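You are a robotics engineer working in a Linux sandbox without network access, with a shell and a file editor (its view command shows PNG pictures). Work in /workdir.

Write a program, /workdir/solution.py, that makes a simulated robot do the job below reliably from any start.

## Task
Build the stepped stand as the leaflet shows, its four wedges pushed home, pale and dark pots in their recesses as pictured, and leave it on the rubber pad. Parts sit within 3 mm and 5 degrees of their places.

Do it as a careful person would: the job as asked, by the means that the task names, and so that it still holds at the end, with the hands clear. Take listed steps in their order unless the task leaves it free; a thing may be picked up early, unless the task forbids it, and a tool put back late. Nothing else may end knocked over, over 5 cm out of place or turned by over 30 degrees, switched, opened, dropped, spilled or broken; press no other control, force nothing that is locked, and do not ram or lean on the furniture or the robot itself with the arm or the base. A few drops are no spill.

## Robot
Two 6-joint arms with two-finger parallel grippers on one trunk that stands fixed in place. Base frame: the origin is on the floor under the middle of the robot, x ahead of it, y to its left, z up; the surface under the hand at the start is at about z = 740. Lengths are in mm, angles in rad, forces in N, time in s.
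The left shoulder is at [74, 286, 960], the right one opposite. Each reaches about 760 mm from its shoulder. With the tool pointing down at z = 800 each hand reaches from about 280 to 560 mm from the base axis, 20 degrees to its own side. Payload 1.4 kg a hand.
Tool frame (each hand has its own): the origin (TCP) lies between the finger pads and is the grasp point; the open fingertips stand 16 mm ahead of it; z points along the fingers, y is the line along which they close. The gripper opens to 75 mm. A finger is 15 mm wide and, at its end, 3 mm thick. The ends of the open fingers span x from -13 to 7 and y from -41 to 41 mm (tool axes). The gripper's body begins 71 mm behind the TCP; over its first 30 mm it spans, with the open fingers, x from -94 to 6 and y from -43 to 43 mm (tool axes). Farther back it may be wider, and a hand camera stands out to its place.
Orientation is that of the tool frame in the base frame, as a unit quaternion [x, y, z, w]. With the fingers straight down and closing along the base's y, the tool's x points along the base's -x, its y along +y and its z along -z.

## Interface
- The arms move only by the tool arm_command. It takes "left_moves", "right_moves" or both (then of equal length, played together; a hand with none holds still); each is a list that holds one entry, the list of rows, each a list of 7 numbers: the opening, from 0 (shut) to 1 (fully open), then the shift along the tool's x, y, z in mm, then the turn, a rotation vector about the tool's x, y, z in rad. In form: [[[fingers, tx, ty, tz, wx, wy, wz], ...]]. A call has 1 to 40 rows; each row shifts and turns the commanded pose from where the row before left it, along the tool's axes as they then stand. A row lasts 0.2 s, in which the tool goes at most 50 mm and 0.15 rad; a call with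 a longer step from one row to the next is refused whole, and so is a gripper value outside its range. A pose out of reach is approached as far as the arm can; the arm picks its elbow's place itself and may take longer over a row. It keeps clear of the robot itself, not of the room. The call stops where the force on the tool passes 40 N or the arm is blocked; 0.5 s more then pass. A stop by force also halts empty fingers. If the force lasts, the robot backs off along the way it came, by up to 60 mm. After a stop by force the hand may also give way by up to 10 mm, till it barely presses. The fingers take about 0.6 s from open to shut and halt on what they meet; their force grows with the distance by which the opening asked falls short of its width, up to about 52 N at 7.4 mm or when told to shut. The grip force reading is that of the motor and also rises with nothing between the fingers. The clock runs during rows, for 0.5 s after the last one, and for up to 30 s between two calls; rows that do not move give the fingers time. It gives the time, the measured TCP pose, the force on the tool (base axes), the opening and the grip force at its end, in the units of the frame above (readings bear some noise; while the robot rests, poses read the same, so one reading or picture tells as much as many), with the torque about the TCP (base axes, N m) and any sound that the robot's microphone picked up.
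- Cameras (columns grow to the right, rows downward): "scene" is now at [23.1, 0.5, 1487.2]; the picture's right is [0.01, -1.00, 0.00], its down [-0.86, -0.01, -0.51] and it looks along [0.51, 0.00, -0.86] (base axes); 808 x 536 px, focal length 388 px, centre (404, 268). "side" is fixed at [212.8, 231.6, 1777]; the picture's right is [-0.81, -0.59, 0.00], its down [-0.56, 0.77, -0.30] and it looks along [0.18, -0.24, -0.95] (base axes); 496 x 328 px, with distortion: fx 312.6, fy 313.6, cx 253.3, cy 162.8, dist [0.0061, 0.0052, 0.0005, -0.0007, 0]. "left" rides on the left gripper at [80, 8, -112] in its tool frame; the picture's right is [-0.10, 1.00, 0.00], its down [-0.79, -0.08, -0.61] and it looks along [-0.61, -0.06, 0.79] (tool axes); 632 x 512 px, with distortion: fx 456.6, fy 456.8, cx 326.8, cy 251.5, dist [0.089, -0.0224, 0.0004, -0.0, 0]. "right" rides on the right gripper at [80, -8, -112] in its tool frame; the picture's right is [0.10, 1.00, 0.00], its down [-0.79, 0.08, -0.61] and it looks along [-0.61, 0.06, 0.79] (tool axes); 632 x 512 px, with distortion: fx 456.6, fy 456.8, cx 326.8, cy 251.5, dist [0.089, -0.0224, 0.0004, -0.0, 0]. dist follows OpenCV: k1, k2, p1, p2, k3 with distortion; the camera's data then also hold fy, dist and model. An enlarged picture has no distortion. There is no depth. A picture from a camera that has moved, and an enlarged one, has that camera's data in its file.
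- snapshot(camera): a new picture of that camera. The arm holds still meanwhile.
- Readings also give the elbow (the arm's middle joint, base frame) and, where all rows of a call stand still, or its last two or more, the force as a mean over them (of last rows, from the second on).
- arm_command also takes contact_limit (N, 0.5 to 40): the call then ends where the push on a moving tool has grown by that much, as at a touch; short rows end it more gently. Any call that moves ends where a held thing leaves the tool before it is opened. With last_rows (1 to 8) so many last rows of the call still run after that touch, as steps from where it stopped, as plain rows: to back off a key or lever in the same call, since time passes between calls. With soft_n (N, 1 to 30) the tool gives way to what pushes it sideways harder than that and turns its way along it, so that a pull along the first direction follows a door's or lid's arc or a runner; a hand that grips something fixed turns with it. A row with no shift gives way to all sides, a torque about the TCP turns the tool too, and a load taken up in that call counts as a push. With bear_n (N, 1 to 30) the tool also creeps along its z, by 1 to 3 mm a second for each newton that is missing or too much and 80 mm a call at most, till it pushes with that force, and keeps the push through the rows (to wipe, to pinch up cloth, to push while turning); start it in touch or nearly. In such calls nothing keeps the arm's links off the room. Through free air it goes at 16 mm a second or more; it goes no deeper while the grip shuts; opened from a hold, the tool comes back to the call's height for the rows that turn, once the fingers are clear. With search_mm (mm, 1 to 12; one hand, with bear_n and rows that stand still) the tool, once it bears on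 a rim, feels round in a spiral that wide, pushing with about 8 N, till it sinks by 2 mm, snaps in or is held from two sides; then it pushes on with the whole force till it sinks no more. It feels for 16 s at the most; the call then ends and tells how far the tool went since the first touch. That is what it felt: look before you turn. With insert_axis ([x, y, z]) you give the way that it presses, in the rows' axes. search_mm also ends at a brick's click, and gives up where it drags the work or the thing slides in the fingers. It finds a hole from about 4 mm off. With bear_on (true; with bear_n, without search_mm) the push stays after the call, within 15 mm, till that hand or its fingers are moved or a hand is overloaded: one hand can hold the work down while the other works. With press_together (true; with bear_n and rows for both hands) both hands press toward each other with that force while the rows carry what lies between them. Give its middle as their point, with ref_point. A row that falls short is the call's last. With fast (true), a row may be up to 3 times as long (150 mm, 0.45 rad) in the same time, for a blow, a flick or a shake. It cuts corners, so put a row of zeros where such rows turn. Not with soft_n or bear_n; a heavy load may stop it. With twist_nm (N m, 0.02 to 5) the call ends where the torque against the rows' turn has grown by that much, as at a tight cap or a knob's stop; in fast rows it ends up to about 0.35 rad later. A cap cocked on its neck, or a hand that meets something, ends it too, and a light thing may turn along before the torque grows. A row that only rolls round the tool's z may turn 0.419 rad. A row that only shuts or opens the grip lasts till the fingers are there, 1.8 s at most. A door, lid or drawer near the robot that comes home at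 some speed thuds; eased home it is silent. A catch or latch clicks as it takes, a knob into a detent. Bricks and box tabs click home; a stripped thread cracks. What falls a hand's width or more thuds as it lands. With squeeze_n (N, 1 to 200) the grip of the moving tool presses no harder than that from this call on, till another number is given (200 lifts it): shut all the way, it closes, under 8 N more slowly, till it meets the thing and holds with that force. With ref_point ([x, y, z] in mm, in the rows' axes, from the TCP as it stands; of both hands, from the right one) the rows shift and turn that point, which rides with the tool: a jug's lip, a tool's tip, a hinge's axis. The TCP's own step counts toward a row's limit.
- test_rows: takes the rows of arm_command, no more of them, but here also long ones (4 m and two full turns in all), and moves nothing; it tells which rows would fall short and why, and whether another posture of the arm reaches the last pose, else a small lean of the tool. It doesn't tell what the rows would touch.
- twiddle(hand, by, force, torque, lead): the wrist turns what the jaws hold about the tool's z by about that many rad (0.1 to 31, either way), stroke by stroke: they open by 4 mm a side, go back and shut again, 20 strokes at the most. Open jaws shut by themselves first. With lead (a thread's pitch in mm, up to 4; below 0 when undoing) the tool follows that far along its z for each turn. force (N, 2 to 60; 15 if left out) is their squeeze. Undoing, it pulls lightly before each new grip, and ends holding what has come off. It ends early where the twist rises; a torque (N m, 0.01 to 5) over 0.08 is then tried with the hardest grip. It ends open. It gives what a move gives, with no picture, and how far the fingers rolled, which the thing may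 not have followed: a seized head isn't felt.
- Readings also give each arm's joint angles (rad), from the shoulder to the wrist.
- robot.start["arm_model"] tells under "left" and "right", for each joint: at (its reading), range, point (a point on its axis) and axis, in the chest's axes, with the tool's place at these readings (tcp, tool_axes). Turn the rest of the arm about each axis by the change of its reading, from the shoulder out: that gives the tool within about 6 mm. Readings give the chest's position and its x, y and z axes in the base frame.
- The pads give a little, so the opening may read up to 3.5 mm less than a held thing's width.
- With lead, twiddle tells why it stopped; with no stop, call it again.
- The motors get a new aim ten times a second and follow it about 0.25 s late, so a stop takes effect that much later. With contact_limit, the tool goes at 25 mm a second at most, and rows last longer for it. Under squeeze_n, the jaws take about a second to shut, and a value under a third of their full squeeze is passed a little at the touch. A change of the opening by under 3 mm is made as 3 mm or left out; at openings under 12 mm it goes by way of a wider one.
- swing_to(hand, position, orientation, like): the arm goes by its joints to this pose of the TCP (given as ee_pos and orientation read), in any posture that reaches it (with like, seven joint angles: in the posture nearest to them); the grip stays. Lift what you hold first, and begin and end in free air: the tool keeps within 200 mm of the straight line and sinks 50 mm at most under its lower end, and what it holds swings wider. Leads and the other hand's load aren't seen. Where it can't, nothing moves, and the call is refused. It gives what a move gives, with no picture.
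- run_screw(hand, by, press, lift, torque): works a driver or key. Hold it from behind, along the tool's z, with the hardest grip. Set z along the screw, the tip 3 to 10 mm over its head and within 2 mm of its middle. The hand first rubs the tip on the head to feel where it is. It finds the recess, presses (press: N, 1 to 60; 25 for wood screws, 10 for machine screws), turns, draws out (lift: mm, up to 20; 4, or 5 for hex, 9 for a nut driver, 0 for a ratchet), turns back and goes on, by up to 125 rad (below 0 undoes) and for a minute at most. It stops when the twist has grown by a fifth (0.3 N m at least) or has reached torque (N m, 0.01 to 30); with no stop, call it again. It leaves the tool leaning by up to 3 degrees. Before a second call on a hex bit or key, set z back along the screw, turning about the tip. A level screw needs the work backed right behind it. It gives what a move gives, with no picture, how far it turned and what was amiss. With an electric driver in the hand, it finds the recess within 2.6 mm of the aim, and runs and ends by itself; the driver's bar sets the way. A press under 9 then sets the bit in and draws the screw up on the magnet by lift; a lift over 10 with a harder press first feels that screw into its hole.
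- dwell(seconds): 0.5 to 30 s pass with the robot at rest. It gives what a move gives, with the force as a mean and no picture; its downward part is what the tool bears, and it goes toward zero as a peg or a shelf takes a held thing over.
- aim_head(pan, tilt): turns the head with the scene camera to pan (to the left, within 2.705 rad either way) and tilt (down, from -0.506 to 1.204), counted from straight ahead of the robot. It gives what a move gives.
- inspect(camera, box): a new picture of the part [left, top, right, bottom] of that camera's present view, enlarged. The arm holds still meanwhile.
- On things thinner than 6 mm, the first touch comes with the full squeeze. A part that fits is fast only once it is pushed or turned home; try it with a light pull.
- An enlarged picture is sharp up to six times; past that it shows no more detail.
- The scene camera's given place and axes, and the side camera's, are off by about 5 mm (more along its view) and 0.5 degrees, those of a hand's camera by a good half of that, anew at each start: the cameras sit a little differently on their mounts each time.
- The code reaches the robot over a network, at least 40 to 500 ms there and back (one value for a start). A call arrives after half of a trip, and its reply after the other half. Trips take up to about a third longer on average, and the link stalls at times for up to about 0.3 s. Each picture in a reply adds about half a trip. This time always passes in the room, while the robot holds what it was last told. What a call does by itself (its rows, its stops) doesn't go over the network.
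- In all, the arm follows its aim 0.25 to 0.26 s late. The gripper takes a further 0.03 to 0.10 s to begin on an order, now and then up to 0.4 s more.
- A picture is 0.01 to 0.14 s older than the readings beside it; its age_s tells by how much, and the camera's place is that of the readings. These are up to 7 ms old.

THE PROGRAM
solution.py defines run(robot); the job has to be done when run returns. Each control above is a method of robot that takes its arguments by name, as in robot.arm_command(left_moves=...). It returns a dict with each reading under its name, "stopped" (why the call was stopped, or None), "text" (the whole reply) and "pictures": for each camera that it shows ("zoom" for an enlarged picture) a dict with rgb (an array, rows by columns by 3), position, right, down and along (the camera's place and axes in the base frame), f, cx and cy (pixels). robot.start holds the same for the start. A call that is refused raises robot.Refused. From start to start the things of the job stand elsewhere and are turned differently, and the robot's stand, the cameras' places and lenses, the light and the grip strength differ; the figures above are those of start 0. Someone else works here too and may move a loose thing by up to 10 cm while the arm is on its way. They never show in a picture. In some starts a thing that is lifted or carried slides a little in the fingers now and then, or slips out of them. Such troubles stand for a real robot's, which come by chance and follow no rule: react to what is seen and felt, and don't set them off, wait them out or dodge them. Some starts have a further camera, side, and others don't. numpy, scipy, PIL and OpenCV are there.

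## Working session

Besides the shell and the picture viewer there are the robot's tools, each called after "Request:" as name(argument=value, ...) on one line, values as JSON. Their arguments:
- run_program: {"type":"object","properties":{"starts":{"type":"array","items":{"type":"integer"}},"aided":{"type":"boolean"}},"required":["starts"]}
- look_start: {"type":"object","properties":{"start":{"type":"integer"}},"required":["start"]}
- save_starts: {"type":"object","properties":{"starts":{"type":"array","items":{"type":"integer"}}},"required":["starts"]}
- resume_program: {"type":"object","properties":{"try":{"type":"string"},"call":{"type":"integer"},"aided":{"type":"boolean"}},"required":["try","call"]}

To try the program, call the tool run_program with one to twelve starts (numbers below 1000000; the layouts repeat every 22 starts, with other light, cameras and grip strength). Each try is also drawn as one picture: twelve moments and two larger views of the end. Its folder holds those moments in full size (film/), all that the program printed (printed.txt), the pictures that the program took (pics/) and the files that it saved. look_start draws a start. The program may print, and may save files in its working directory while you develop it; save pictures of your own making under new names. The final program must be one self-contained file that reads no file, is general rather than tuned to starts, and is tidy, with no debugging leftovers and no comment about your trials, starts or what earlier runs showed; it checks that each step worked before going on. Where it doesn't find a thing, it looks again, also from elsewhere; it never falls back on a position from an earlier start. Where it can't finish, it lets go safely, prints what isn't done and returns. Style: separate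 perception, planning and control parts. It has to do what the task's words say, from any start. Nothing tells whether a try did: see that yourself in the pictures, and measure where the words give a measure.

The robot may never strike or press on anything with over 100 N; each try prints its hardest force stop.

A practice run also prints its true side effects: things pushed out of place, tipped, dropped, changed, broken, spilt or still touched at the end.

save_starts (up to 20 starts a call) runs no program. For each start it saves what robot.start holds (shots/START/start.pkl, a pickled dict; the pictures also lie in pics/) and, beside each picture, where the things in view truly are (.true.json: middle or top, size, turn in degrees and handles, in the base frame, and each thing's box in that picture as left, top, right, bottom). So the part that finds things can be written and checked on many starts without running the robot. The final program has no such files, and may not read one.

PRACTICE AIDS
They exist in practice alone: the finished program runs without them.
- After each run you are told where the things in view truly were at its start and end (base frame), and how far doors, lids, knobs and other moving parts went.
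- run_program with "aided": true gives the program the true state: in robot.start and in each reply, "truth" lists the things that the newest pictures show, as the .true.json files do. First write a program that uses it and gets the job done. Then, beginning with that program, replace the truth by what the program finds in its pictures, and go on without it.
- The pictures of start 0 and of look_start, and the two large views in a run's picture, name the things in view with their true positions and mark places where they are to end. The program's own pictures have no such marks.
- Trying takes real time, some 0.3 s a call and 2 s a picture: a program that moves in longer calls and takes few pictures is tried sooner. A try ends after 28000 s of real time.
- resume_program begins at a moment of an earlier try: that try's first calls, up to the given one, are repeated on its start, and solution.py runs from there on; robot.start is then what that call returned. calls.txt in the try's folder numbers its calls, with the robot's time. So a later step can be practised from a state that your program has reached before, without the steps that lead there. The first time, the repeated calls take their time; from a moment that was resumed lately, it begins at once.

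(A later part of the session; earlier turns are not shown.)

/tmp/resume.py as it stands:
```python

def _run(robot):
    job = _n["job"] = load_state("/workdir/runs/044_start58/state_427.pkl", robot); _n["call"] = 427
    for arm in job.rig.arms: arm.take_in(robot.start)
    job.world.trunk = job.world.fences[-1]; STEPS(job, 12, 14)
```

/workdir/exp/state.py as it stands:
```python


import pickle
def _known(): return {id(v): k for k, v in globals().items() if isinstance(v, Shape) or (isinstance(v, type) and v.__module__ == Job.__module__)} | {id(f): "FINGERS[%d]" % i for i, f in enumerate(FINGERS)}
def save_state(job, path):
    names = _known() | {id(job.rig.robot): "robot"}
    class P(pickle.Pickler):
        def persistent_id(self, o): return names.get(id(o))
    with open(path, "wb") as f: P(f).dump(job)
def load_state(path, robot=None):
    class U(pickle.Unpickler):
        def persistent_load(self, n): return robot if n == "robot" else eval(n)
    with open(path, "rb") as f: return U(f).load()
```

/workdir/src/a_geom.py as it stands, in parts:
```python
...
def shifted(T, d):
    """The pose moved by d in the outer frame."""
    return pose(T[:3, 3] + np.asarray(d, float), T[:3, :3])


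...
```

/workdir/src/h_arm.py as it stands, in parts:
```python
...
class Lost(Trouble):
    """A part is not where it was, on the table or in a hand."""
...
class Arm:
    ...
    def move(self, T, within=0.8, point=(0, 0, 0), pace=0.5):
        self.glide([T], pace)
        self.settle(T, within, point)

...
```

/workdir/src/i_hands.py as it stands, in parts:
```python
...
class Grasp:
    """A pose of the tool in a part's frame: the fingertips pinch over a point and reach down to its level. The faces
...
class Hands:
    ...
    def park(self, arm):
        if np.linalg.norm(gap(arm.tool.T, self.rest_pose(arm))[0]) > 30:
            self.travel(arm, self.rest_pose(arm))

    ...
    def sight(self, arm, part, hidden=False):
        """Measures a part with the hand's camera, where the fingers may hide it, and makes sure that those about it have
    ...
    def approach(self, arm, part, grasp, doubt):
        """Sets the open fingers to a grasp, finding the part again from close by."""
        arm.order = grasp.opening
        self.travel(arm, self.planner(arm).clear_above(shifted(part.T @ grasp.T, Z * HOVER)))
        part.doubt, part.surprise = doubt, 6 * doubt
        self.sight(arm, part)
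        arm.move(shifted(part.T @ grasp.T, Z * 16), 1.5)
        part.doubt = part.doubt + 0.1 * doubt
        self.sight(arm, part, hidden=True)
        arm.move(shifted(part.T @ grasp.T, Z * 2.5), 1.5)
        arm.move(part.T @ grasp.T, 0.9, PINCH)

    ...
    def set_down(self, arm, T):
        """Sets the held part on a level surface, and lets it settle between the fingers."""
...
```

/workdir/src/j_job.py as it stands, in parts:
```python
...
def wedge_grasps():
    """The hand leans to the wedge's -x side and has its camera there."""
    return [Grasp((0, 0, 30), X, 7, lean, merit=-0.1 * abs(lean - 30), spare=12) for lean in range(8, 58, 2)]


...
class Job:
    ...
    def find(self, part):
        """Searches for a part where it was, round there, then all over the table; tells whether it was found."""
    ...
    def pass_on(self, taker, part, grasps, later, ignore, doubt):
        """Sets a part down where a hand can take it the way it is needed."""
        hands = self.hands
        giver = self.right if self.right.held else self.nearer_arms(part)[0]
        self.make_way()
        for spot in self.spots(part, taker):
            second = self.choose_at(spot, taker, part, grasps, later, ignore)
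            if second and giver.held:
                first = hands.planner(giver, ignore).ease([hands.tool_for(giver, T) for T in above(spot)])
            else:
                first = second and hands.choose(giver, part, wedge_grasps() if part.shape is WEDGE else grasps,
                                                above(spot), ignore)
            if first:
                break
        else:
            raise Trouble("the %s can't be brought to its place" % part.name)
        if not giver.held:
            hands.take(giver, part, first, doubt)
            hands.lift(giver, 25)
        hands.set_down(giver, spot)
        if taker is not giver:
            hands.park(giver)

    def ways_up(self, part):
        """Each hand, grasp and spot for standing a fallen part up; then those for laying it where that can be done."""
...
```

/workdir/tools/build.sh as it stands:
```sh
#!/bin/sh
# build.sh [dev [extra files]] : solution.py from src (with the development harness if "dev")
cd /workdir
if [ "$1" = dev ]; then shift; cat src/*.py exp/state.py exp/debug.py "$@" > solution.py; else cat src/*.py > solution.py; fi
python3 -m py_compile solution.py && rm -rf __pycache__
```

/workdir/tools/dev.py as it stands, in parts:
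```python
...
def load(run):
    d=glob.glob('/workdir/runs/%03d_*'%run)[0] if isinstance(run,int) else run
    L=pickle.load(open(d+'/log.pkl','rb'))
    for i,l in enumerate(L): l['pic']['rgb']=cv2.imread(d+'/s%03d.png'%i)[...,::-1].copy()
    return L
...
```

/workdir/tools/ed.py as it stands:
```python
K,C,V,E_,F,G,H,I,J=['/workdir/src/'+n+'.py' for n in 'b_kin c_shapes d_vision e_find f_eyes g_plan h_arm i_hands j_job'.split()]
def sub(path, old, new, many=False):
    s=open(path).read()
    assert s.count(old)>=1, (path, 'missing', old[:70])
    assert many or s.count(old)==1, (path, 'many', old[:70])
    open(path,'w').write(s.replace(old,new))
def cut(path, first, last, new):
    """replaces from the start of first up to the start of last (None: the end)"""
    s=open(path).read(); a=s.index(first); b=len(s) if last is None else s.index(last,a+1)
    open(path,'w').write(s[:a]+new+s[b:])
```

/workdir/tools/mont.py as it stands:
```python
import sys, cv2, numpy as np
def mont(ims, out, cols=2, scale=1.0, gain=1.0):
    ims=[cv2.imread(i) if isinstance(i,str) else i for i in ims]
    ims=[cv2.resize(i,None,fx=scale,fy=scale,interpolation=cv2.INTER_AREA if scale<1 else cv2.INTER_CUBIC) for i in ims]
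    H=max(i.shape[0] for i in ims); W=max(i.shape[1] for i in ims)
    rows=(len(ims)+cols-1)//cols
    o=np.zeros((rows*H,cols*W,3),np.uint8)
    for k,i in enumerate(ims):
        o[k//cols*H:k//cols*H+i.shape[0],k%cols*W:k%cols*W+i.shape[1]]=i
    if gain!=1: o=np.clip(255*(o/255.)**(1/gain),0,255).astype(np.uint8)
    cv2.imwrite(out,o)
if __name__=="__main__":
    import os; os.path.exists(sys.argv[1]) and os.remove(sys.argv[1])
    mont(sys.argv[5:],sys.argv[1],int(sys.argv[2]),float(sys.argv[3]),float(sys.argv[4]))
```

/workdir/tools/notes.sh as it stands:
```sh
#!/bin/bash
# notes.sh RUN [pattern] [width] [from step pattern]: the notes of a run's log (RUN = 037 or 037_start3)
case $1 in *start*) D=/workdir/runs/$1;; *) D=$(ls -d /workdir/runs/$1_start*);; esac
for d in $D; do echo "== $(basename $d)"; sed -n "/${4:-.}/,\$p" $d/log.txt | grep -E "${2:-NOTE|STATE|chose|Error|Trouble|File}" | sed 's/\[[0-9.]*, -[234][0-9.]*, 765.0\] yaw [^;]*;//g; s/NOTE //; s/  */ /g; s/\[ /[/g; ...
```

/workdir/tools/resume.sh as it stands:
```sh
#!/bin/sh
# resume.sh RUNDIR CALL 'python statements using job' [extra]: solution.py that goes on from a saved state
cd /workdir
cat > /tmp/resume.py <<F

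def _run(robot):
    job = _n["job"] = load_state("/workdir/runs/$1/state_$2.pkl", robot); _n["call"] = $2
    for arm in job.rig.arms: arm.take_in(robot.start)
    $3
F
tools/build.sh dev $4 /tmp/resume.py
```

```bash
cd /workdir && cat > /tmp/cl.py <<'E'
import sys,pickle,numpy as np,glob,re
src=''.join(open(f).read() for f in sorted(glob.glob('/workdir/src/*.py')))
exec(src)
for d in sorted(glob.glob('/workdir/runs/04[0457]_start*')):
  log=open(d+'/log.txt').read(); out=[]
  try: tr={c:(t if isinstance(t,list) else t['things'],arms) for c,_,cam,t,arms in pickle.load(open(d+'/truths.pkl','rb')) if t}
  except Exception: continue
  for m in re.finditer(r'STATE wedge (-?1) (\d)(.*?)(?=STATE|$)',log,re.S):
    side,index=int(m[1]),int(m[2])
    if (side,index)==(-1,1): continue
    cs=[int(c) for c in re.findall(r'\[(\d+) \d+s\] NOTE driven',m[3])]
    if not cs: continue
    r=[]
    for c in cs:
        if c not in tr: continue
        T=tr[c][0]+tr.get(c-1,([],))[0]
        bs=[x for x in T if 'board' in x['name']]
        if not bs: continue
        b=max(bs,key=lambda x:side*x['centre'][1]); r.append(b['tilt'])
    out.append('%+d%d:%s'%(side,index,'/'.join(str(int(v-90)) for v in r)))
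  if out: print(d[-11:],' '.join(out))
E
python3 /tmp/cl.py | cut -c1-150
```

```text
/040_start0 -10:0 +10:1 +11:0
040_start13 -10:0 +10:0 +11:0
040_start14 -10:0 +10:0
040_start15 -10:0 +10:0/0
040_start16 -10:0/-1/0 +10:0 +11:0
040_start17 -10:-1/-1 +10:0 +11:0
040_start18 -10:0 +10:1/1 +11:0/0
040_start19 -10:0 +10:0 +11:0/0/0
040_start25 -10:0 +10:0/0 +11:0
040_start34 -10:0 +10:0 +11:0/0/1/-1
/040_start5 -10:0 +10:-1 +11:0
/040_start6 -10:0 +10:0 +11:0
044_start24 -10:0/0 +10:0/-1 +11:-1/-1
044_start26 -10:0/0 +10:0/0 +11:0/-2
044_start29 -10:0/0/-1 +10:0/0 +11:-1/-1
044_start30 -10:0/0 +10:0/0 +11:0/-1
044_start31 -10:0/-1 +10:0/0 +11:0/-1
044_start32 -10:0/0/0/0/-1/-1/-1/-1/-2
044_start33 -10:0/0 +10:0/0/0
044_start35 -10:0/0 +10:0/0 +11:-1/-1/0/0/-2
044_start58 -10:-1/0 +10:0/-1 +11:0/0/1/0/0
045_start32 -10:0/-1/-1/0/3 +10:0/0/0/0/-2 +11:0/-1
047_start58 +11:4/6/5/4/0/1
```

```bash
cd /workdir && grep -E "^\[(6(5[8-9]|60)) " runs/047_start58/log.txt | grep -E "fit |took|chose|> (take|let_go|pass)| l " | sed 's/  */ /g; s/\[ /[/g' | cut -c1-170 | tail; n=$(grep -E "^\[660 " runs/047_start58/log.txt | grep took | awk '{print $NF}'); python3 tools/mont.py /tmp/m.png 1 1 1 runs/047_start58/f$(printf %03d $n)_0.jpg
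```

```text
[658 994s] fit 104 0.2s 1123/0.88 | stand 1123/0.88 d[0.1 -0.5 0. ] [-0. -0. 0.1]; board 350/0.86 d[-0.1 -1. 0. ] [-1.1 0. -0.1]; board 343/0.81 d[-0.2 1. 0. ] [2.2 -0. 0
[658 994s] fit 105 0.2s 1123/0.88 | stand 1123/0.88 d[-0. -0. 0.] [-0. -0. 0.]; board 350/0.86 d[-0. -0. 0.] [-0. 0. -0.]; board 343/0.82 d[-0. 0. 0.] [0. -0. 0.]; stretc
[658 994s] > take left wedge 
[659 1001s] l 23 at [466.4 -19. 887.3] miss [-2.3 0.9 1.2] F [-0.5 0. 0.2] o 19.00
[660 1001s] fit 106 0.2s 199/0.80 | hand 0/0.00 d[-0.1 -1.2 0.7] [-0. 0. -0.4]; wedge 0/0.00 d[0. 0. 0.] [0. 0. 0.]
[660 1001s] fit 107 0.2s 199/0.81 | hand 0/0.00 d[-0.1 -1.2 0.7] [-0. -0. -0.4]; wedge 0/0.00 d[0. 0. 0.] [0. 0. 0.]
[660 1001s] took calm 106
```

View /tmp/m.png

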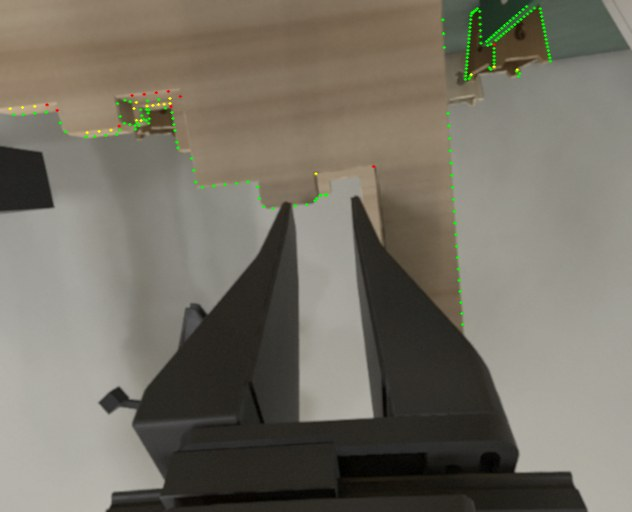

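```bash
cd /workdir && python3 - <<'E'
exec(open('/workdir/tools/ed.py').read())
sub(J,"""        hands.set_down(giver, spot)
        if taker is not giver:
            hands.park(giver)
""","""        hands.set_down(giver, spot)
        hands.park(giver)
        if not self.find(part):
            raise Lost(part)
""")
sub(I,"""        self.sight(arm, part)
        arm.move(shifted(part.T @ grasp.T, Z * 16), 1.5)""","""        self.sight(arm, part, hidden=part.parent is not None)
        arm.move(shifted(part.T @ grasp.T, Z * 16), 1.5)""")
sub(J,"return [Grasp((0, 0, 30), X, 7, lean, merit=-0.1 * abs(lean - 30), spare=12) for lean in range(8, 58, 2)]","return [Grasp((-0.8, 0, 30), X, 7, lean, merit=-0.1 * abs(lean - 30), spare=12) for lean in range(8, 58, 2)]")
E
grep -n "def resting_doubt" -A6 src/*.py; grep -n "^ON_TABLE" src/*.py; tools/resume.sh 047_start58 519 'STEPS(job, 13, 14)'
```

```text
src/f_eyes.py:17:def resting_doubt(T):
src/f_eyes.py-18-    """How well the pose of a part that rests on the table is known at first sight."""
src/f_eyes.py-19-    return along(spread((2.5, 2.5, 0.7), (1, 1, 3)), T) if fallen(T) else ON_TABLE
src/f_eyes.py-20-
src/f_eyes.py-21-
src/f_eyes.py-22-def camera_pose(picture):
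src/f_eyes.py-23-    u, _, vt = np.linalg.svd(np.array([picture["right"], picture["down"], picture["along"]], float).T)
src/f_eyes.py:9:ON_TABLE = spread((2.5, 2.5, 0.02), (0.02, 0.02, 2.0))
```

Request:
resume_program(try="047_start58", call=519, aided=true)

```text
start 58: the program ran to its end; ended at 964 s after 120 calls; force stops 0; side effects: none; picture: runs/048_start58/film.png
truly, at the start (base frame, mm): rubber pad top [415.0, -100.0, 744.0], turned -90.0 degrees; stepped side board middle [400.0, -279.0, 847.0], turned 0.0 degrees; stepped side board middle [400.0, -331.0, 847.0], turned 0.0 degrees; tenoned stretcher middle [576.0, 169.0, 746.0], turned -89.0 degrees; tenoned stretcher middle [636.0, 185.0, 746.0], turned -87.0 degrees; wedge middle [570.0, -359.0, 765.0], turned 0.0 degrees; wedge middle [570.0, -393.0, 765.0], turned 0.0 degrees; wedge middle [570.0, -427.0, 765.0], turned 0.0 degrees; wedge middle [570.0, -461.0, 765.0], turned 0.0 degrees; step shelf middle [306.0, 170.0, 745.0], turned -86.0 degrees; pale little pot middle [399.0, -393.0, 768.0], turned 107.0 degrees; dark little pot middle [307.0, -402.0, 768.0], turned 152.0 degrees; step shelf middle [403.0, 175.0, 745.0], turned -83.0 degrees; dark little pot middle [636.0, -288.0, 768.0], turned 171.0 degrees; pale little pot middle [373.0, -480.0, 768.0], turned -101.0 degrees; step shelf middle [491.0, 162.0, 745.0], turned -90.0 degrees
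truly, at the end (base frame, mm): rubber pad top [415.0, -100.0, 744.0], turned -90.0 degrees; stepped side board middle [405.0, -204.0, 847.0], turned 1.0 degrees; stepped side board middle [401.0, -35.0, 847.0], turned 1.0 degrees; tenoned stretcher middle [463.0, -118.0, 772.0], turned -89.0 degrees; tenoned stretcher middle [339.0, -121.0, 772.0], turned -89.0 degrees; wedge middle [341.0, -221.0, 780.0], turned 90.0 degrees; wedge middle [336.0, -21.0, 778.0], turned -88.0 degrees; wedge middle [465.0, -218.0, 780.0], turned 89.0 degrees; wedge middle [461.0, -18.0, 779.0], turned -86.0 degrees; step shelf middle [306.0, 170.0, 745.0], turned -86.0 degrees; pale little pot middle [399.0, -393.0, 768.0], turned 107.0 degrees; dark little pot middle [307.0, -402.0, 768.0], turned 152.0 degrees; step shelf middle [403.0, 175.0, 745.0], turned -83.0 degrees; dark little pot middle [636.0, -288.0, 768.0], turned 171.0 degrees; pale little pot middle [373.0, -480.0, 768.0], turned -101.0 degrees; step shelf middle [491.0, 162.0, 745.0], turned -90.0 degrees
```

```bash
cd /workdir; python3 tools/wr.py 048_start58 11 | head -30;  N=30 tools/notes.sh 048_start58 "STATE|TROUBLE|found|rocked|watch \[" 150; grep -E "fit .*\| wedge" runs/048_start58/log.txt | sed 's/  */ /g' | cut -c1-150
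```

```text
592 line  [-0.9 -0.4 0. ] -1.71 | x-2.2 out102.1 deep-1 tilt4 yaw+3 | s z772 t0 yaw1.0 | b t90 z846
600 driv  -0.91  | x-0.2 out101.0 deep0 tilt3 yaw+3 | s z772 t0 yaw1.0 | b t90 z846
613 driv  again 8.89  | x-0.2 out101.0 deep10 tilt3 yaw+4 | s z772 t0 yaw1.0 | b t90 z847
623 driv  15.30  | x-1.3 out100.0 deep17 tilt5 yaw+3 | s z773 t0 yaw1.0 | b t90 z847
633 driv  18.30  | x-0.3 out100.0 deep20 tilt5 yaw+3 | s z773 t0 yaw1.0 | b t91 z847
638 left  wedge True 18.68 [ 0.5 -0.7 -0.2] | x-0.3 out100.0 deep19 tilt5 yaw+3 | s z772 t0 yaw1.0 | b t91 z847
== 048_start58
[519 0s] STATE wedge 1 1 step 13
[522 781s] watch [402.6 -121.1 744. ] [-0. 0. 1.] [-0.3 -86.2 0. ] [-0.6 0. 0. ] 0.86 [-0.1 86.4 0.1] [0.3 0. 0.4] 0.81
[601 912s] rocked 2.66 [0.6 0.7 -0. ]
[550 828s] fit 19 0.0s 113/0.82 | wedge 113/0.82 d[ 1.3 -0.5 -0. ] [-0. 0. -2.3]
[550 828s] fit 20 0.0s 114/0.83 | wedge 114/0.83 d[ 1.3 -0.6 -0.1] [-0.2 0. -2.4]
```

```bash
cd /workdir && tools/build.sh dev && rm -rf old/src_049 && cp -r src old/src_049
```

```text
(no output)
```

Request:
run_program(starts=[45,69,59,54,55,80,48,44,49,50,38,39], aided=true)

```text
start 45: the program ran to its end; ended at 2807 s after 1682 calls; force stops 0; side effects: none; picture: runs/049_start45/film.png
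truly, at the start (base frame, mm): rubber pad top [415.0, -50.0, 744.0], turned -90.0 degrees; stepped side board middle [400.0, -229.0, 847.0], turned 0.0 degrees; stepped side board middle [400.0, -281.0, 847.0], turned 0.0 degrees; tenoned stretcher middle [571.0, 219.0, 746.0], turned -87.0 degrees; tenoned stretcher middle [628.0, 194.0, 746.0], turned -89.0 degrees; wedge middle [570.0, -309.0, 765.0], turned 0.0 degrees; wedge middle [570.0, -343.0, 765.0], turned 0.0 degrees; wedge middle [570.0, -377.0, 765.0], turned 0.0 degrees; wedge middle [570.0, -411.0, 765.0], turned 0.0 degrees; step shelf middle [313.0, 216.0, 745.0], turned -94.0 degrees; pale little pot middle [297.0, -336.0, 768.0], turned -102.0 degrees; dark little pot middle [330.0, -440.0, 768.0], turned -151.0 degrees; step shelf middle [403.0, 212.0, 745.0], turned -90.0 degrees; dark little pot middle [424.0, -422.0, 768.0], turned 95.0 degrees; pale little pot middle [587.0, -215.0, 768.0], turned -46.0 degrees; step shelf middle [500.0, 237.0, 745.0], turned -92.0 degrees
truly, at the end (base frame, mm): rubber pad top [415.0, -50.0, 744.0], turned -90.0 degrees; stepped side board middle [410.0, -144.0, 847.0], turned -3.0 degrees; stepped side board middle [419.0, 27.0, 847.0], turned -3.0 degrees; tenoned stretcher middle [473.0, -61.0, 772.0], turned -93.0 degrees; tenoned stretcher middle [350.0, -55.0, 772.0], turned -93.0 degrees; wedge middle [344.0, -155.0, 778.0], turned 87.0 degrees; wedge middle [355.0, 45.0, 779.0], turned -93.0 degrees; wedge middle [468.0, -162.0, 780.0], turned -93.0 degrees; wedge middle [479.0, 39.0, 780.0], turned -93.0 degrees; step shelf middle [340.0, -54.0, 807.0], turned -93.0 degrees; pale little pot middle [343.0, -13.0, 835.0], turned -3.0 degrees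; dark little pot middle [346.0, -451.0, 768.0], turned -153.0 degrees; step shelf middle [402.0, -57.0, 839.0], turned -93.0 degrees; dark little pot middle [337.0, -93.0, 835.0], turned 87.0 degrees; pale little pot middle [587.0, -215.0, 768.0], turned -46.0 degrees; step shelf middle [464.0, -61.0, 871.0], turned -93.0 degrees
Stopped: the pot does not go into its place. Not done: the pots, the last check.

start 69: the program ran to its end; ended at 1631 s after 1263 calls; force stops 0; side effects: none; picture: runs/049_start69/film.png
truly, at the start (base frame, mm): rubber pad top [315.0, -100.0, 744.0], turned -90.0 degrees; stepped side board middle [299.0, -279.0, 847.0], turned 0.0 degrees; stepped side board middle [299.0, -331.0, 847.0], turned 0.0 degrees; tenoned stretcher middle [468.0, 171.0, 746.0], turned -89.0 degrees; tenoned stretcher middle [570.0, 92.0, 746.0], turned -90.0 degrees; wedge middle [470.0, -359.0, 765.0], turned 0.0 degrees; wedge middle [470.0, -393.0, 765.0], turned 0.0 degrees; wedge middle [470.0, -427.0, 765.0], turned 0.0 degrees; wedge middle [470.0, -461.0, 765.0], turned 0.0 degrees; step shelf middle [210.0, 168.0, 745.0], turned -89.0 degrees; pale little pot middle [278.0, -419.0, 768.0], turned -81.0 degrees; dark little pot middle [204.0, -498.0, 768.0], turned 30.0 degrees; step shelf middle [303.0, 163.0, 745.0], turned -94.0 degrees; dark little pot middle [383.0, -411.0, 768.0], turned 62.0 degrees; pale little pot middle [380.0, -509.0, 768.0], turned 32.0 degrees; step shelf middle [391.0, 162.0, 745.0], turned -90.0 degrees
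truly, at the end (base frame, mm): stepped side board middle [306.0, -197.0, 847.0], turned 2.0 degrees; stepped side board middle [301.0, -27.0, 847.0], turned 2.0 degrees; tenoned stretcher middle [364.0, -112.0, 772.0], turned -88.0 degrees; tenoned stretcher middle [239.0, -115.0, 773.0], turned -88.0 degrees; wedge middle [242.0, -215.0, 778.0], turned 90.0 degrees; wedge middle [236.0, -15.0, 778.0], turned -88.0 degrees; wedge middle [366.0, -211.0, 779.0], turned -88.0 degrees; wedge middle [361.0, -11.0, 780.0], turned -88.0 degrees; step shelf middle [353.0, -110.0, 871.0], turned -88.0 degrees; pale little pot middle [278.0, -419.0, 768.0], turned -81.0 degrees; dark little pot middle [204.0, -498.0, 768.0], turned 30.0 degrees; step shelf middle [229.0, -115.0, 807.0], turned -88.0 degrees; dark little pot middle [383.0, -411.0, 768.0], turned 62.0 degrees; pale little pot middle [380.0, -509.0, 768.0], turned 32.0 degrees; step shelf middle [291.0, -112.0, 839.0], turned -88.0 degrees; pale little pot middle [533.0, -495.0, 768.0], turned 3.0 degrees
Stopped: the sign went astray. Not done: the sign, the pots, the last check.

start 59: the program ran to its end; ended at 1326 s after 834 calls; force stops 1, the hardest at 41 N; side effects: none; picture: runs/049_start59/film.png
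truly, at the start (base frame, mm): rubber pad top [315.0, 0.0, 744.0], turned -90.0 degrees; stepped side board middle [300.0, -179.0, 847.0], turned 0.0 degrees; stepped side board middle [300.0, -231.0, 847.0], turned 0.0 degrees; tenoned stretcher middle [467.0, 265.0, 746.0], turned -90.0 degrees; tenoned stretcher middle [548.0, 113.0, 746.0], turned 91.0 degrees; wedge middle [470.0, -259.0, 765.0], turned 0.0 degrees; wedge middle [470.0, -293.0, 765.0], turned 0.0 degrees; wedge middle [470.0, -327.0, 765.0], turned 0.0 degrees; wedge middle [470.0, -361.0, 765.0], turned 0.0 degrees; step shelf middle [203.0, 263.0, 745.0], turned -94.0 degrees; pale little pot middle [556.0, -284.0, 768.0], turned -58.0 degrees; dark little pot middle [563.0, -379.0, 768.0], turned -121.0 degrees; step shelf middle [312.0, 264.0, 745.0], turned -88.0 degrees; dark little pot middle [477.0, -156.0, 768.0], turned -95.0 degrees; pale little pot middle [231.0, -319.0, 768.0], turned 104.0 degrees; step shelf middle [404.0, 288.0, 745.0], turned -92.0 degrees
truly, at the end (base frame, mm): rubber pad top [315.0, 0.0, 744.0], turned -90.0 degrees; stepped side board middle [302.0, -116.0, 847.0], turned -4.0 degrees; stepped side board middle [317.0, 58.0, 846.0], turned -6.0 degrees; tenoned stretcher middle [368.0, -35.0, 772.0], turned -95.0 degrees; tenoned stretcher middle [245.0, -26.0, 772.0], turned 85.0 degrees; wedge middle [236.0, -126.0, 778.0], turned 85.0 degrees; wedge middle [208.0, 90.0, 747.0], turned -92.0 degrees; wedge middle [392.0, -147.0, 743.0], turned -99.0 degrees; wedge middle [414.0, 66.0, 747.0], turned -84.0 degrees; step shelf middle [203.0, 263.0, 745.0], turned -94.0 degrees; pale little pot middle [556.0, -284.0, 768.0], turned -58.0 degrees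; dark little pot middle [563.0, -379.0, 768.0], turned -121.0 degrees; step shelf middle [229.0, -26.0, 817.0], turned -95.0 degrees; dark little pot middle [477.0, -156.0, 768.0], turned -95.0 degrees; pale little pot middle [231.0, -319.0, 768.0], turned 104.0 degrees; step shelf middle [404.0, 288.0, 745.0], turned -92.0 degrees
Stopped: the shelf can't be made out in the hand. Not done: the shelves, the sign, the pots, the last check.

start 54: the program ran to its end; ended at 1807 s after 1140 calls; force stops 0; side effects: none; picture: runs/049_start54/film.png
truly, at the start (base frame, mm): rubber pad top [415.0, -50.0, 744.0], turned -90.0 degrees; stepped side board middle [400.0, -229.0, 847.0], turned 0.0 degrees; stepped side board middle [400.0, -281.0, 847.0], turned 0.0 degrees; tenoned stretcher middle [557.0, 102.0, 746.0], turned 89.0 degrees; tenoned stretcher middle [651.0, 254.0, 746.0], turned -87.0 degrees; wedge middle [570.0, -309.0, 765.0], turned 0.0 degrees; wedge middle [570.0, -343.0, 765.0], turned 0.0 degrees; step shelf middle [323.0, 210.0, 745.0], turned -87.0 degrees; pale little pot middle [313.0, -376.0, 768.0], turned 46.0 degrees; dark little pot middle [307.0, -465.0, 768.0], turned -101.0 degrees; step shelf middle [413.0, 210.0, 745.0], turned -88.0 degrees; dark little pot middle [702.0, -420.0, 768.0], turned 166.0 degrees; pale little pot middle [395.0, -427.0, 768.0], turned -107.0 degrees; step shelf middle [494.0, 232.0, 745.0], turned -90.0 degrees; pale little pot middle [485.0, -377.0, 768.0], turned 68.0 degrees; dark little pot middle [706.0, -316.0, 768.0], turned -140.0 degrees
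truly, at the end (base frame, mm): stepped side board middle [403.0, -150.0, 847.0], turned -1.0 degrees; stepped side board middle [408.0, 21.0, 846.0], turned -1.0 degrees; tenoned stretcher middle [465.0, -66.0, 772.0], turned 89.0 degrees; tenoned stretcher middle [341.0, -63.0, 772.0], turned -91.0 degrees; wedge middle [339.0, -163.0, 782.0], turned 89.0 degrees; wedge middle [344.0, 37.0, 778.0], turned -91.0 degrees; wedge middle [462.0, -166.0, 778.0], turned -92.0 degrees; wedge middle [467.0, 34.0, 779.0], turned -89.0 degrees; step shelf middle [392.0, -65.0, 839.0], turned -92.0 degrees; pale little pot middle [332.0, -22.0, 835.0], turned 88.0 degrees; dark little pot middle [453.0, -105.0, 899.0], turned -2.0 degrees; step shelf middle [331.0, -63.0, 807.0], turned -92.0 degrees; dark little pot middle [394.0, -25.0, 867.0], turned 179.0 degrees; pale little pot middle [456.0, -26.0, 899.0], turned -2.0 degrees; step shelf middle [454.0, -66.0, 871.0], turned -92.0 degrees; pale little pot middle [391.0, -105.0, 867.0], turned 89.0 degrees
The stand is built.

start 55: the program ran to its end; ended at 1689 s after 1099 calls; force stops 0; side effects: none; picture: runs/049_start55/film.png
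truly, at the start (base frame, mm): rubber pad top [415.0, 0.0, 744.0], turned -90.0 degrees; stepped side board middle [399.0, -179.0, 847.0], turned 0.0 degrees; stepped side board middle [399.0, -231.0, 847.0], turned 0.0 degrees; tenoned stretcher middle [570.0, 251.0, 746.0], turned -90.0 degrees; tenoned stretcher middle [641.0, 313.0, 746.0], turned -93.0 degrees; wedge middle [570.0, -259.0, 765.0], turned 0.0 degrees; wedge middle [570.0, -293.0, 765.0], turned 0.0 degrees; wedge middle [570.0, -327.0, 765.0], turned 0.0 degrees; step shelf middle [307.0, 271.0, 745.0], turned -85.0 degrees; pale little pot middle [295.0, -314.0, 768.0], turned -76.0 degrees; dark little pot middle [285.0, -396.0, 768.0], turned -140.0 degrees; step shelf middle [403.0, 262.0, 745.0], turned -90.0 degrees; dark little pot middle [401.0, -377.0, 768.0], turned 66.0 degrees; pale little pot middle [721.0, -379.0, 768.0], turned -23.0 degrees; step shelf middle [497.0, 269.0, 745.0], turned -85.0 degrees; pale little pot middle [478.0, -311.0, 768.0], turned -96.0 degrees
truly, at the end (base frame, mm): rubber pad top [415.0, 0.0, 744.0], turned -90.0 degrees; stepped side board middle [403.0, -98.0, 847.0], turned 0.0 degrees; stepped side board middle [403.0, 73.0, 846.0], turned 0.0 degrees; tenoned stretcher middle [463.0, -13.0, 772.0], turned -90.0 degrees; tenoned stretcher middle [339.0, -13.0, 772.0], turned -90.0 degrees; wedge middle [339.0, -113.0, 778.0], turned 89.0 degrees; wedge middle [463.0, -113.0, 783.0], turned -89.0 degrees; wedge middle [463.0, 87.0, 779.0], turned -88.0 degrees; step shelf middle [328.0, -13.0, 807.0], turned -90.0 degrees; pale little pot middle [329.0, 27.0, 835.0], turned 0.0 degrees; dark little pot middle [453.0, -52.0, 899.0], turned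 -90.0 degrees; step shelf middle [391.0, -13.0, 839.0], turned -90.0 degrees; dark little pot middle [392.0, 27.0, 867.0], turned 89.0 degrees; pale little pot middle [453.0, 28.0, 899.0], turned -1.0 degrees; step shelf middle [453.0, -12.0, 871.0], turned -90.0 degrees; pale little pot middle [390.0, -52.0, 867.0], turned -90.0 degrees
The stand is built.

start 80: the program ran to its end; ended at 2601 s after 1504 calls; force stops 0; side effects: none; picture: runs/049_start80/film.png
truly, at the start (base frame, mm): rubber pad top [415.0, -100.0, 744.0], turned -90.0 degrees; stepped side board middle [399.0, -279.0, 847.0], turned 0.0 degrees; stepped side board middle [399.0, -331.0, 847.0], turned 0.0 degrees; tenoned stretcher middle [576.0, 169.0, 746.0], turned -89.0 degrees; tenoned stretcher middle [636.0, 184.0, 746.0], turned -87.0 degrees; wedge middle [570.0, -359.0, 765.0], turned 0.0 degrees; wedge middle [570.0, -393.0, 765.0], turned 0.0 degrees; wedge middle [570.0, -427.0, 765.0], turned 0.0 degrees; wedge middle [570.0, -461.0, 765.0], turned 0.0 degrees; step shelf middle [306.0, 170.0, 745.0], turned -86.0 degrees; pale little pot middle [399.0, -393.0, 768.0], turned 107.0 degrees; dark little pot middle [307.0, -402.0, 768.0], turned 152.0 degrees; step shelf middle [403.0, 174.0, 745.0], turned -83.0 degrees; dark little pot middle [636.0, -288.0, 768.0], turned 171.0 degrees; pale little pot middle [373.0, -480.0, 768.0], turned -101.0 degrees; step shelf middle [491.0, 162.0, 745.0], turned -90.0 degrees
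truly, at the end (base frame, mm): rubber pad top [415.0, -100.0, 744.0], turned -90.0 degrees; stepped side board middle [434.0, -165.0, 847.0], turned 10.0 degrees; stepped side board middle [404.0, 4.0, 847.0], turned 10.0 degrees; tenoned stretcher middle [477.0, -71.0, 772.0], turned -80.0 degrees; tenoned stretcher middle [356.0, -93.0, 772.0], turned -80.0 degrees; wedge middle [374.0, -192.0, 780.0], turned 100.0 degrees; wedge middle [304.0, 8.0, 747.0], turned -116.0 degrees; wedge middle [495.0, -170.0, 780.0], turned -80.0 degrees; wedge middle [459.0, 28.0, 780.0], turned -79.0 degrees; step shelf middle [346.0, -94.0, 807.0], turned -80.0 degrees; pale little pot middle [340.0, -55.0, 835.0], turned 100.0 degrees; dark little pot middle [353.0, -133.0, 835.0], turned -80.0 degrees; step shelf middle [467.0, -71.0, 871.0], turned -80.0 degrees; dark little pot middle [474.0, -110.0, 899.0], turned -171.0 degrees; pale little pot middle [415.0, -121.0, 867.0], turned 10.0 degrees; step shelf middle [407.0, -82.0, 839.0], turned -80.0 degrees
The stand is built.

start 48: the program ran to its end; ended at 1247 s after 854 calls; force stops 0; side effects: none; picture: runs/049_start48/film.png
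truly, at the start (base frame, mm): rubber pad top [415.0, 0.0, 744.0], turned -90.0 degrees; stepped side board middle [399.0, -179.0, 847.0], turned 0.0 degrees; stepped side board middle [399.0, -231.0, 847.0], turned 0.0 degrees; tenoned stretcher middle [576.0, 254.0, 746.0], turned -89.0 degrees; tenoned stretcher middle [626.0, 274.0, 746.0], turned -90.0 degrees; wedge middle [570.0, -259.0, 765.0], turned 0.0 degrees; wedge middle [570.0, -293.0, 765.0], turned 0.0 degrees; wedge middle [570.0, -327.0, 765.0], turned 0.0 degrees; wedge middle [570.0, -361.0, 765.0], turned 0.0 degrees; step shelf middle [313.0, 268.0, 745.0], turned -90.0 degrees; pale little pot middle [377.0, -361.0, 768.0], turned 75.0 degrees; dark little pot middle [287.0, -316.0, 768.0], turned 53.0 degrees; step shelf middle [409.0, 265.0, 745.0], turned -93.0 degrees; dark little pot middle [582.0, -157.0, 768.0], turned -27.0 degrees; pale little pot middle [710.0, -237.0, 768.0], turned -124.0 degrees; step shelf middle [498.0, 277.0, 745.0], turned -89.0 degrees
truly, at the end (base frame, mm): rubber pad top [415.0, 0.0, 744.0], turned -90.0 degrees; stepped side board middle [404.0, -103.0, 847.0], turned 0.0 degrees; stepped side board middle [404.0, 68.0, 847.0], turned 0.0 degrees; tenoned stretcher middle [463.0, -18.0, 772.0], turned -90.0 degrees; tenoned stretcher middle [340.0, -18.0, 772.0], turned -90.0 degrees; wedge middle [340.0, -118.0, 777.0], turned 89.0 degrees; wedge middle [339.0, 82.0, 778.0], turned -89.0 degrees; wedge middle [464.0, -117.0, 778.0], turned -89.0 degrees; wedge middle [463.0, 82.0, 778.0], turned -90.0 degrees; step shelf middle [329.0, -18.0, 807.0], turned -90.0 degrees; pale little pot middle [377.0, -361.0, 768.0], turned 75.0 degrees;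 dark little pot middle [287.0, -316.0, 768.0], turned 53.0 degrees; step shelf middle [453.0, -17.0, 871.0], turned -90.0 degrees; dark little pot middle [582.0, -157.0, 768.0], turned -27.0 degrees; pale little pot middle [710.0, -237.0, 768.0], turned -124.0 degrees; step shelf middle [391.0, -18.0, 839.0], turned -90.0 degrees
Stopped: a place is out of reach. Not done: the sign, the pots, the last check.

start 44: the program ran to its end; ended at 1933 s after 1102 calls; force stops 0; side effects: none; picture: runs/049_start44/film.png
truly, at the start (base frame, mm): rubber pad top [415.0, 0.0, 744.0], turned -90.0 degrees; stepped side board middle [399.0, -179.0, 847.0], turned 0.0 degrees; stepped side board middle [399.0, -231.0, 847.0], turned 0.0 degrees; tenoned stretcher middle [567.0, 265.0, 746.0], turned -90.0 degrees; tenoned stretcher middle [631.0, 211.0, 746.0], turned -91.0 degrees; wedge middle [570.0, -259.0, 765.0], turned 0.0 degrees; wedge middle [570.0, -293.0, 765.0], turned 0.0 degrees; wedge middle [570.0, -327.0, 765.0], turned 0.0 degrees; wedge middle [570.0, -361.0, 765.0], turned 0.0 degrees; step shelf middle [316.0, 274.0, 745.0], turned -95.0 degrees; pale little pot middle [301.0, -360.0, 768.0], turned 123.0 degrees; dark little pot middle [572.0, -185.0, 768.0], turned -32.0 degrees; step shelf middle [403.0, 262.0, 745.0], turned -90.0 degrees; dark little pot middle [383.0, -283.0, 768.0], turned 42.0 degrees; pale little pot middle [461.0, -361.0, 768.0], turned -78.0 degrees; step shelf middle [491.0, 262.0, 745.0], turned -90.0 degrees
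truly, at the end (base frame, mm): rubber pad top [415.0, 0.0, 744.0], turned -90.0 degrees; stepped side board middle [405.0, -106.0, 847.0], turned 0.0 degrees; stepped side board middle [403.0, 66.0, 846.0], turned 0.0 degrees; tenoned stretcher middle [463.0, -20.0, 772.0], turned -90.0 degrees; tenoned stretcher middle [340.0, -21.0, 772.0], turned -90.0 degrees; wedge middle [341.0, -120.0, 778.0], turned 90.0 degrees; wedge middle [339.0, 79.0, 777.0], turned -89.0 degrees; wedge middle [464.0, -120.0, 779.0], turned -90.0 degrees; wedge middle [462.0, 80.0, 779.0], turned -87.0 degrees; step shelf middle [330.0, -21.0, 807.0], turned -89.0 degrees; pale little pot middle [452.0, 21.0, 899.0], turned 180.0 degrees; dark little pot middle [391.0, 20.0, 867.0], turned -89.0 degrees; step shelf middle [391.0, -21.0, 839.0], turned -89.0 degrees; dark little pot middle [330.0, -60.0, 835.0], turned 1.0 degrees; pale little pot middle [330.0, 20.0, 835.0], turned -88.0 degrees; step shelf middle [453.0, -19.0, 871.0], turned -90.0 degrees
The stand is built.

start 49: the program ran to its end; ended at 1898 s after 1012 calls; force stops 0; side effects: none; picture: runs/049_start49/film.png
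truly, at the start (base frame, mm): rubber pad top [365.0, -50.0, 744.0], turned -90.0 degrees; stepped side board middle [349.0, -229.0, 847.0], turned 0.0 degrees; stepped side board middle [349.0, -281.0, 847.0], turned 0.0 degrees; tenoned stretcher middle [523.0, 224.0, 746.0], turned -87.0 degrees; tenoned stretcher middle [589.0, 195.0, 746.0], turned -89.0 degrees; wedge middle [520.0, -309.0, 765.0], turned 0.0 degrees; wedge middle [520.0, -343.0, 765.0], turned 0.0 degrees; wedge middle [520.0, -377.0, 765.0], turned 0.0 degrees; wedge middle [520.0, -411.0, 765.0], turned 0.0 degrees; step shelf middle [272.0, 215.0, 745.0], turned -89.0 degrees; pale little pot middle [517.0, -240.0, 768.0], turned -29.0 degrees; dark little pot middle [264.0, -463.0, 768.0], turned 173.0 degrees; step shelf middle [360.0, 223.0, 745.0], turned -89.0 degrees; dark little pot middle [639.0, -312.0, 768.0], turned -27.0 degrees; pale little pot middle [387.0, -395.0, 768.0], turned -32.0 degrees; step shelf middle [441.0, 212.0, 745.0], turned -90.0 degrees
truly, at the end (base frame, mm): stepped side board middle [355.0, -150.0, 847.0], turned 1.0 degrees; stepped side board middle [352.0, 22.0, 846.0], turned 1.0 degrees; tenoned stretcher middle [413.0, -63.0, 772.0], turned -89.0 degrees; tenoned stretcher middle [289.0, -65.0, 772.0], turned -89.0 degrees; wedge middle [290.0, -165.0, 778.0], turned 90.0 degrees; wedge middle [287.0, 35.0, 778.0], turned -88.0 degrees; wedge middle [414.0, -164.0, 780.0], turned -90.0 degrees; wedge middle [411.0, 36.0, 778.0], turned -87.0 degrees; step shelf middle [341.0, -65.0, 839.0], turned -89.0 degrees; pale little pot middle [402.0, -23.0, 899.0], turned -89.0 degrees; dark little pot middle [404.0, -102.0, 899.0], turned -89.0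 degrees; step shelf middle [403.0, -63.0, 871.0], turned -89.0 degrees; dark little pot middle [341.0, -25.0, 867.0], turned 1.0 degrees; pale little pot middle [342.0, -104.0, 867.0], turned 1.0 degrees; step shelf middle [279.0, -65.0, 807.0], turned -89.0 degrees; pale little pot middle [279.0, -24.0, 835.0], turned 1.0 degrees
The stand is built.

start 50: the program ran to its end; ended at 1502 s after 1010 calls; force stops 0; side effects: none; picture: runs/049_start50/film.png
truly, at the start (base frame, mm): rubber pad top [365.0, 0.0, 744.0], turned -90.0 degrees; stepped side board middle [349.0, -179.0, 847.0], turned 0.0 degrees; stepped side board middle [349.0, -231.0, 847.0], turned 0.0 degrees; tenoned stretcher middle [522.0, 248.0, 746.0], turned -87.0 degrees; tenoned stretcher middle [577.0, 299.0, 746.0], turned -91.0 degrees; wedge middle [520.0, -259.0, 765.0], turned 0.0 degrees; wedge middle [520.0, -293.0, 765.0], turned 0.0 degrees; wedge middle [520.0, -327.0, 765.0], turned 0.0 degrees; wedge middle [520.0, -361.0, 765.0], turned 0.0 degrees; step shelf middle [246.0, 261.0, 745.0], turned -91.0 degrees; pale little pot middle [549.0, -188.0, 768.0], turned -72.0 degrees; dark little pot middle [262.0, -300.0, 768.0], turned 67.0 degrees; step shelf middle [353.0, 260.0, 745.0], turned -91.0 degrees; dark little pot middle [613.0, -289.0, 768.0], turned 17.0 degrees; pale little pot middle [358.0, -325.0, 768.0], turned -67.0 degrees; step shelf middle [442.0, 291.0, 745.0], turned -96.0 degrees
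truly, at the end (base frame, mm): rubber pad top [365.0, 0.0, 744.0], turned -90.0 degrees; stepped side board middle [353.0, -105.0, 847.0], turned 1.0 degrees; stepped side board middle [351.0, 66.0, 847.0], turned 1.0 degrees; tenoned stretcher middle [411.0, -19.0, 772.0], turned -89.0 degrees; tenoned stretcher middle [287.0, -21.0, 772.0], turned -89.0 degrees; wedge middle [289.0, -121.0, 779.0], turned 90.0 degrees; wedge middle [286.0, 79.0, 778.0], turned -88.0 degrees; wedge middle [413.0, -119.0, 779.0], turned -89.0 degrees; wedge middle [410.0, 81.0, 780.0], turned -88.0 degrees; step shelf middle [277.0, -21.0, 807.0], turned -89.0 degrees; pale little pot middle [400.0, 21.0, 899.0], turned -90.0 degrees; dark little pot middle [339.0, 19.0, 867.0], turned 0.0 degrees; step shelf middle [339.0, -20.0, 839.0], turned 90.0 degrees; dark little pot middle [279.0, -62.0, 835.0], turned 1.0 degrees; pale little pot middle [339.0, -61.0, 867.0], turned -90.0 degrees; step shelf middle [401.0, -19.0, 871.0], turned 90.0 degrees
The stand is built.

start 38: the program ran to its end; ended at 1862 s after 1124 calls; force stops 0; side effects: none; picture: runs/049_start38/film.png
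truly, at the start (base frame, mm): rubber pad top [415.0, 0.0, 744.0], turned -90.0 degrees; stepped side board middle [399.0, -179.0, 847.0], turned 0.0 degrees; stepped side board middle [399.0, -231.0, 847.0], turned 0.0 degrees; tenoned stretcher middle [563.0, 267.0, 746.0], turned -93.0 degrees; tenoned stretcher middle [631.0, 186.0, 746.0], turned -87.0 degrees; wedge middle [570.0, -259.0, 765.0], turned 0.0 degrees; wedge middle [570.0, -293.0, 765.0], turned 0.0 degrees; wedge middle [570.0, -327.0, 765.0], turned 0.0 degrees; wedge middle [570.0, -361.0, 765.0], turned 0.0 degrees; step shelf middle [300.0, 266.0, 745.0], turned -91.0 degrees; pale little pot middle [296.0, -299.0, 768.0], turned 93.0 degrees; dark little pot middle [291.0, -385.0, 768.0], turned 49.0 degrees; step shelf middle [394.0, 267.0, 745.0], turned -90.0 degrees; dark little pot middle [688.0, -295.0, 768.0], turned -107.0 degrees; pale little pot middle [490.0, -344.0, 768.0], turned 41.0 degrees; step shelf middle [488.0, 266.0, 745.0], turned -91.0 degrees
truly, at the end (base frame, mm): stepped side board middle [404.0, -105.0, 847.0], turned 1.0 degrees; stepped side board middle [400.0, 66.0, 846.0], turned 1.0 degrees; tenoned stretcher middle [462.0, -18.0, 772.0], turned -89.0 degrees; tenoned stretcher middle [338.0, -21.0, 772.0], turned -89.0 degrees; wedge middle [340.0, -121.0, 779.0], turned 90.0 degrees; wedge middle [336.0, 79.0, 777.0], turned -88.0 degrees; wedge middle [464.0, -118.0, 780.0], turned -89.0 degrees; wedge middle [460.0, 82.0, 779.0], turned -88.0 degrees; step shelf middle [452.0, -18.0, 871.0], turned -89.0 degrees; pale little pot middle [328.0, 18.0, 835.0], turned -179.0 degrees; dark little pot middle [454.0, -58.0, 899.0], turned 91.0 degrees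; step shelf middle [328.0, -21.0, 807.0], turned -89.0 degrees; dark little pot middle [389.0, 20.0, 867.0], turned -89.0 degrees; pale little pot middle [390.0, -60.0, 867.0], turned 91.0 degrees; step shelf middle [389.0, -20.0, 839.0], turned -89.0 degrees; pale little pot middle [451.0, 22.0, 899.0], turned -89.0 degrees
The stand is built.

start 39: the program ran to its end; ended at 1085 s after 752 calls; force stops 0; side effects: none; picture: runs/049_start39/film.png
truly, at the start (base frame, mm): rubber pad top [365.0, -50.0, 744.0], turned -90.0 degrees; stepped side board middle [350.0, -229.0, 847.0], turned 0.0 degrees; stepped side board middle [350.0, -281.0, 847.0], turned 0.0 degrees; tenoned stretcher middle [514.0, 213.0, 746.0], turned -92.0 degrees; tenoned stretcher middle [571.0, 200.0, 746.0], turned -92.0 degrees; wedge middle [520.0, -309.0, 765.0], turned 0.0 degrees; wedge middle [520.0, -343.0, 765.0], turned 0.0 degrees; wedge middle [520.0, -377.0, 765.0], turned 0.0 degrees; wedge middle [520.0, -411.0, 765.0], turned 0.0 degrees; step shelf middle [257.0, 224.0, 745.0], turned -96.0 degrees; pale little pot middle [260.0, -341.0, 768.0], turned -95.0 degrees; dark little pot middle [255.0, -450.0, 768.0], turned 130.0 degrees; step shelf middle [353.0, 212.0, 745.0], turned -90.0 degrees; dark little pot middle [420.0, -411.0, 768.0], turned -76.0 degrees; pale little pot middle [339.0, -452.0, 768.0], turned 130.0 degrees; step shelf middle [437.0, 213.0, 745.0], turned -88.0 degrees
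truly, at the end (base frame, mm): stepped side board middle [357.0, -152.0, 847.0], turned 2.0 degrees; stepped side board middle [350.0, 19.0, 846.0], turned 2.0 degrees; tenoned stretcher middle [414.0, -64.0, 772.0], turned -88.0 degrees; tenoned stretcher middle [289.0, -69.0, 772.0], turned -88.0 degrees; wedge middle [285.0, 31.0, 780.0], turned -87.0 degrees; wedge middle [418.0, -164.0, 778.0], turned -88.0 degrees; wedge middle [409.0, 36.0, 778.0], turned -86.0 degrees; step shelf middle [250.0, 177.0, 747.0], turned -93.0 degrees; pale little pot middle [260.0, -341.0, 768.0], turned -95.0 degrees; dark little pot middle [255.0, -450.0, 768.0], turned 130.0 degrees; step shelf middle [341.0, -66.0, 839.0], turned -88.0 degrees; dark little pot middle [420.0, -411.0, 768.0], turned -76.0 degrees; pale little pot middle [339.0, -452.0, 768.0], turned 130.0 degrees; step shelf middle [279.0, -69.0, 807.0], turned -88.0 degrees; pale little pot middle [521.0, -239.0, 768.0], turned -68.0 degrees; dark little pot middle [668.0, -288.0, 768.0], turned -176.0 degrees
Stopped: the shelf went astray. Not done: the shelves, the sign, the pots, the last check.
```

```bash
cd /workdir; for s in 45 69 59 54 55 80 48 44 49 50 38 39; do echo "== $s: $(awk '/STATE/{st=$NF} /NOTE TROUBLE/{sub(/\[[-0-9. ]*\] *\[.*/,""); sub(/ [0-9]*s\] NOTE TROUBLE/,""); printf "s%s%s; ", st, $0}' runs/049_start$s/log.txt | sed 's/the //g; s/ \[[-0-9. ]*\].*;/;/' | cut -c1-520)"; done
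```

```text
== 45: s21[1267 pot does not go into its place; s21[1375 pot does not go into its place; s21[1463 pot does not go into its place; s21[1543 pot does not go into its place; s21[1662 pot does not go into its place; 
== 69: s15[654 shelf went astray ; s17[881 sign went astray ; s17[979 sign went astray ; s17[1074 sign went astray ; s17[1168 sign went astray ; s17[1262 sign went astray ; 
== 59: s12[513 right arm was stopped: stopped in row 9 (right hand): force on tool passed its limit at 41 N (readings are from after stop); commanded pose is now measured one; s13[627 left arm has met something; s13[639 left arm has met something; s14[746 shelf can't be made out in hand; s14[764 shelf can't be made out in hand; s14[781 shelf can't be made out in hand; s14[804 shelf can't be made out in hand; s14[826 shelf can't be made out in hand; 
== 54: 
== 55: 
== 80: s13[725 left arm has met something; s17[1071 a place is out of reach; 
== 48: s15[662 shelf went astray ; s17[809 a place is out of reach; s17[815 a place is out of reach; s17[821 a place is out of reach; s17[827 a place is out of reach; s17[833 a place is out of reach; 
== 44: 
== 49: 
== 50: s15[628 shelf went astray ; 
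== 38: s15[676 shelf went astray ; 
== 39: s14[594 shelf went astray ; s16[710 shelf went astray ; s16[720 shelf went astray ; s16[730 shelf went astray ; s16[740 shelf went astray ; s16[750 shelf went astray ; 
```

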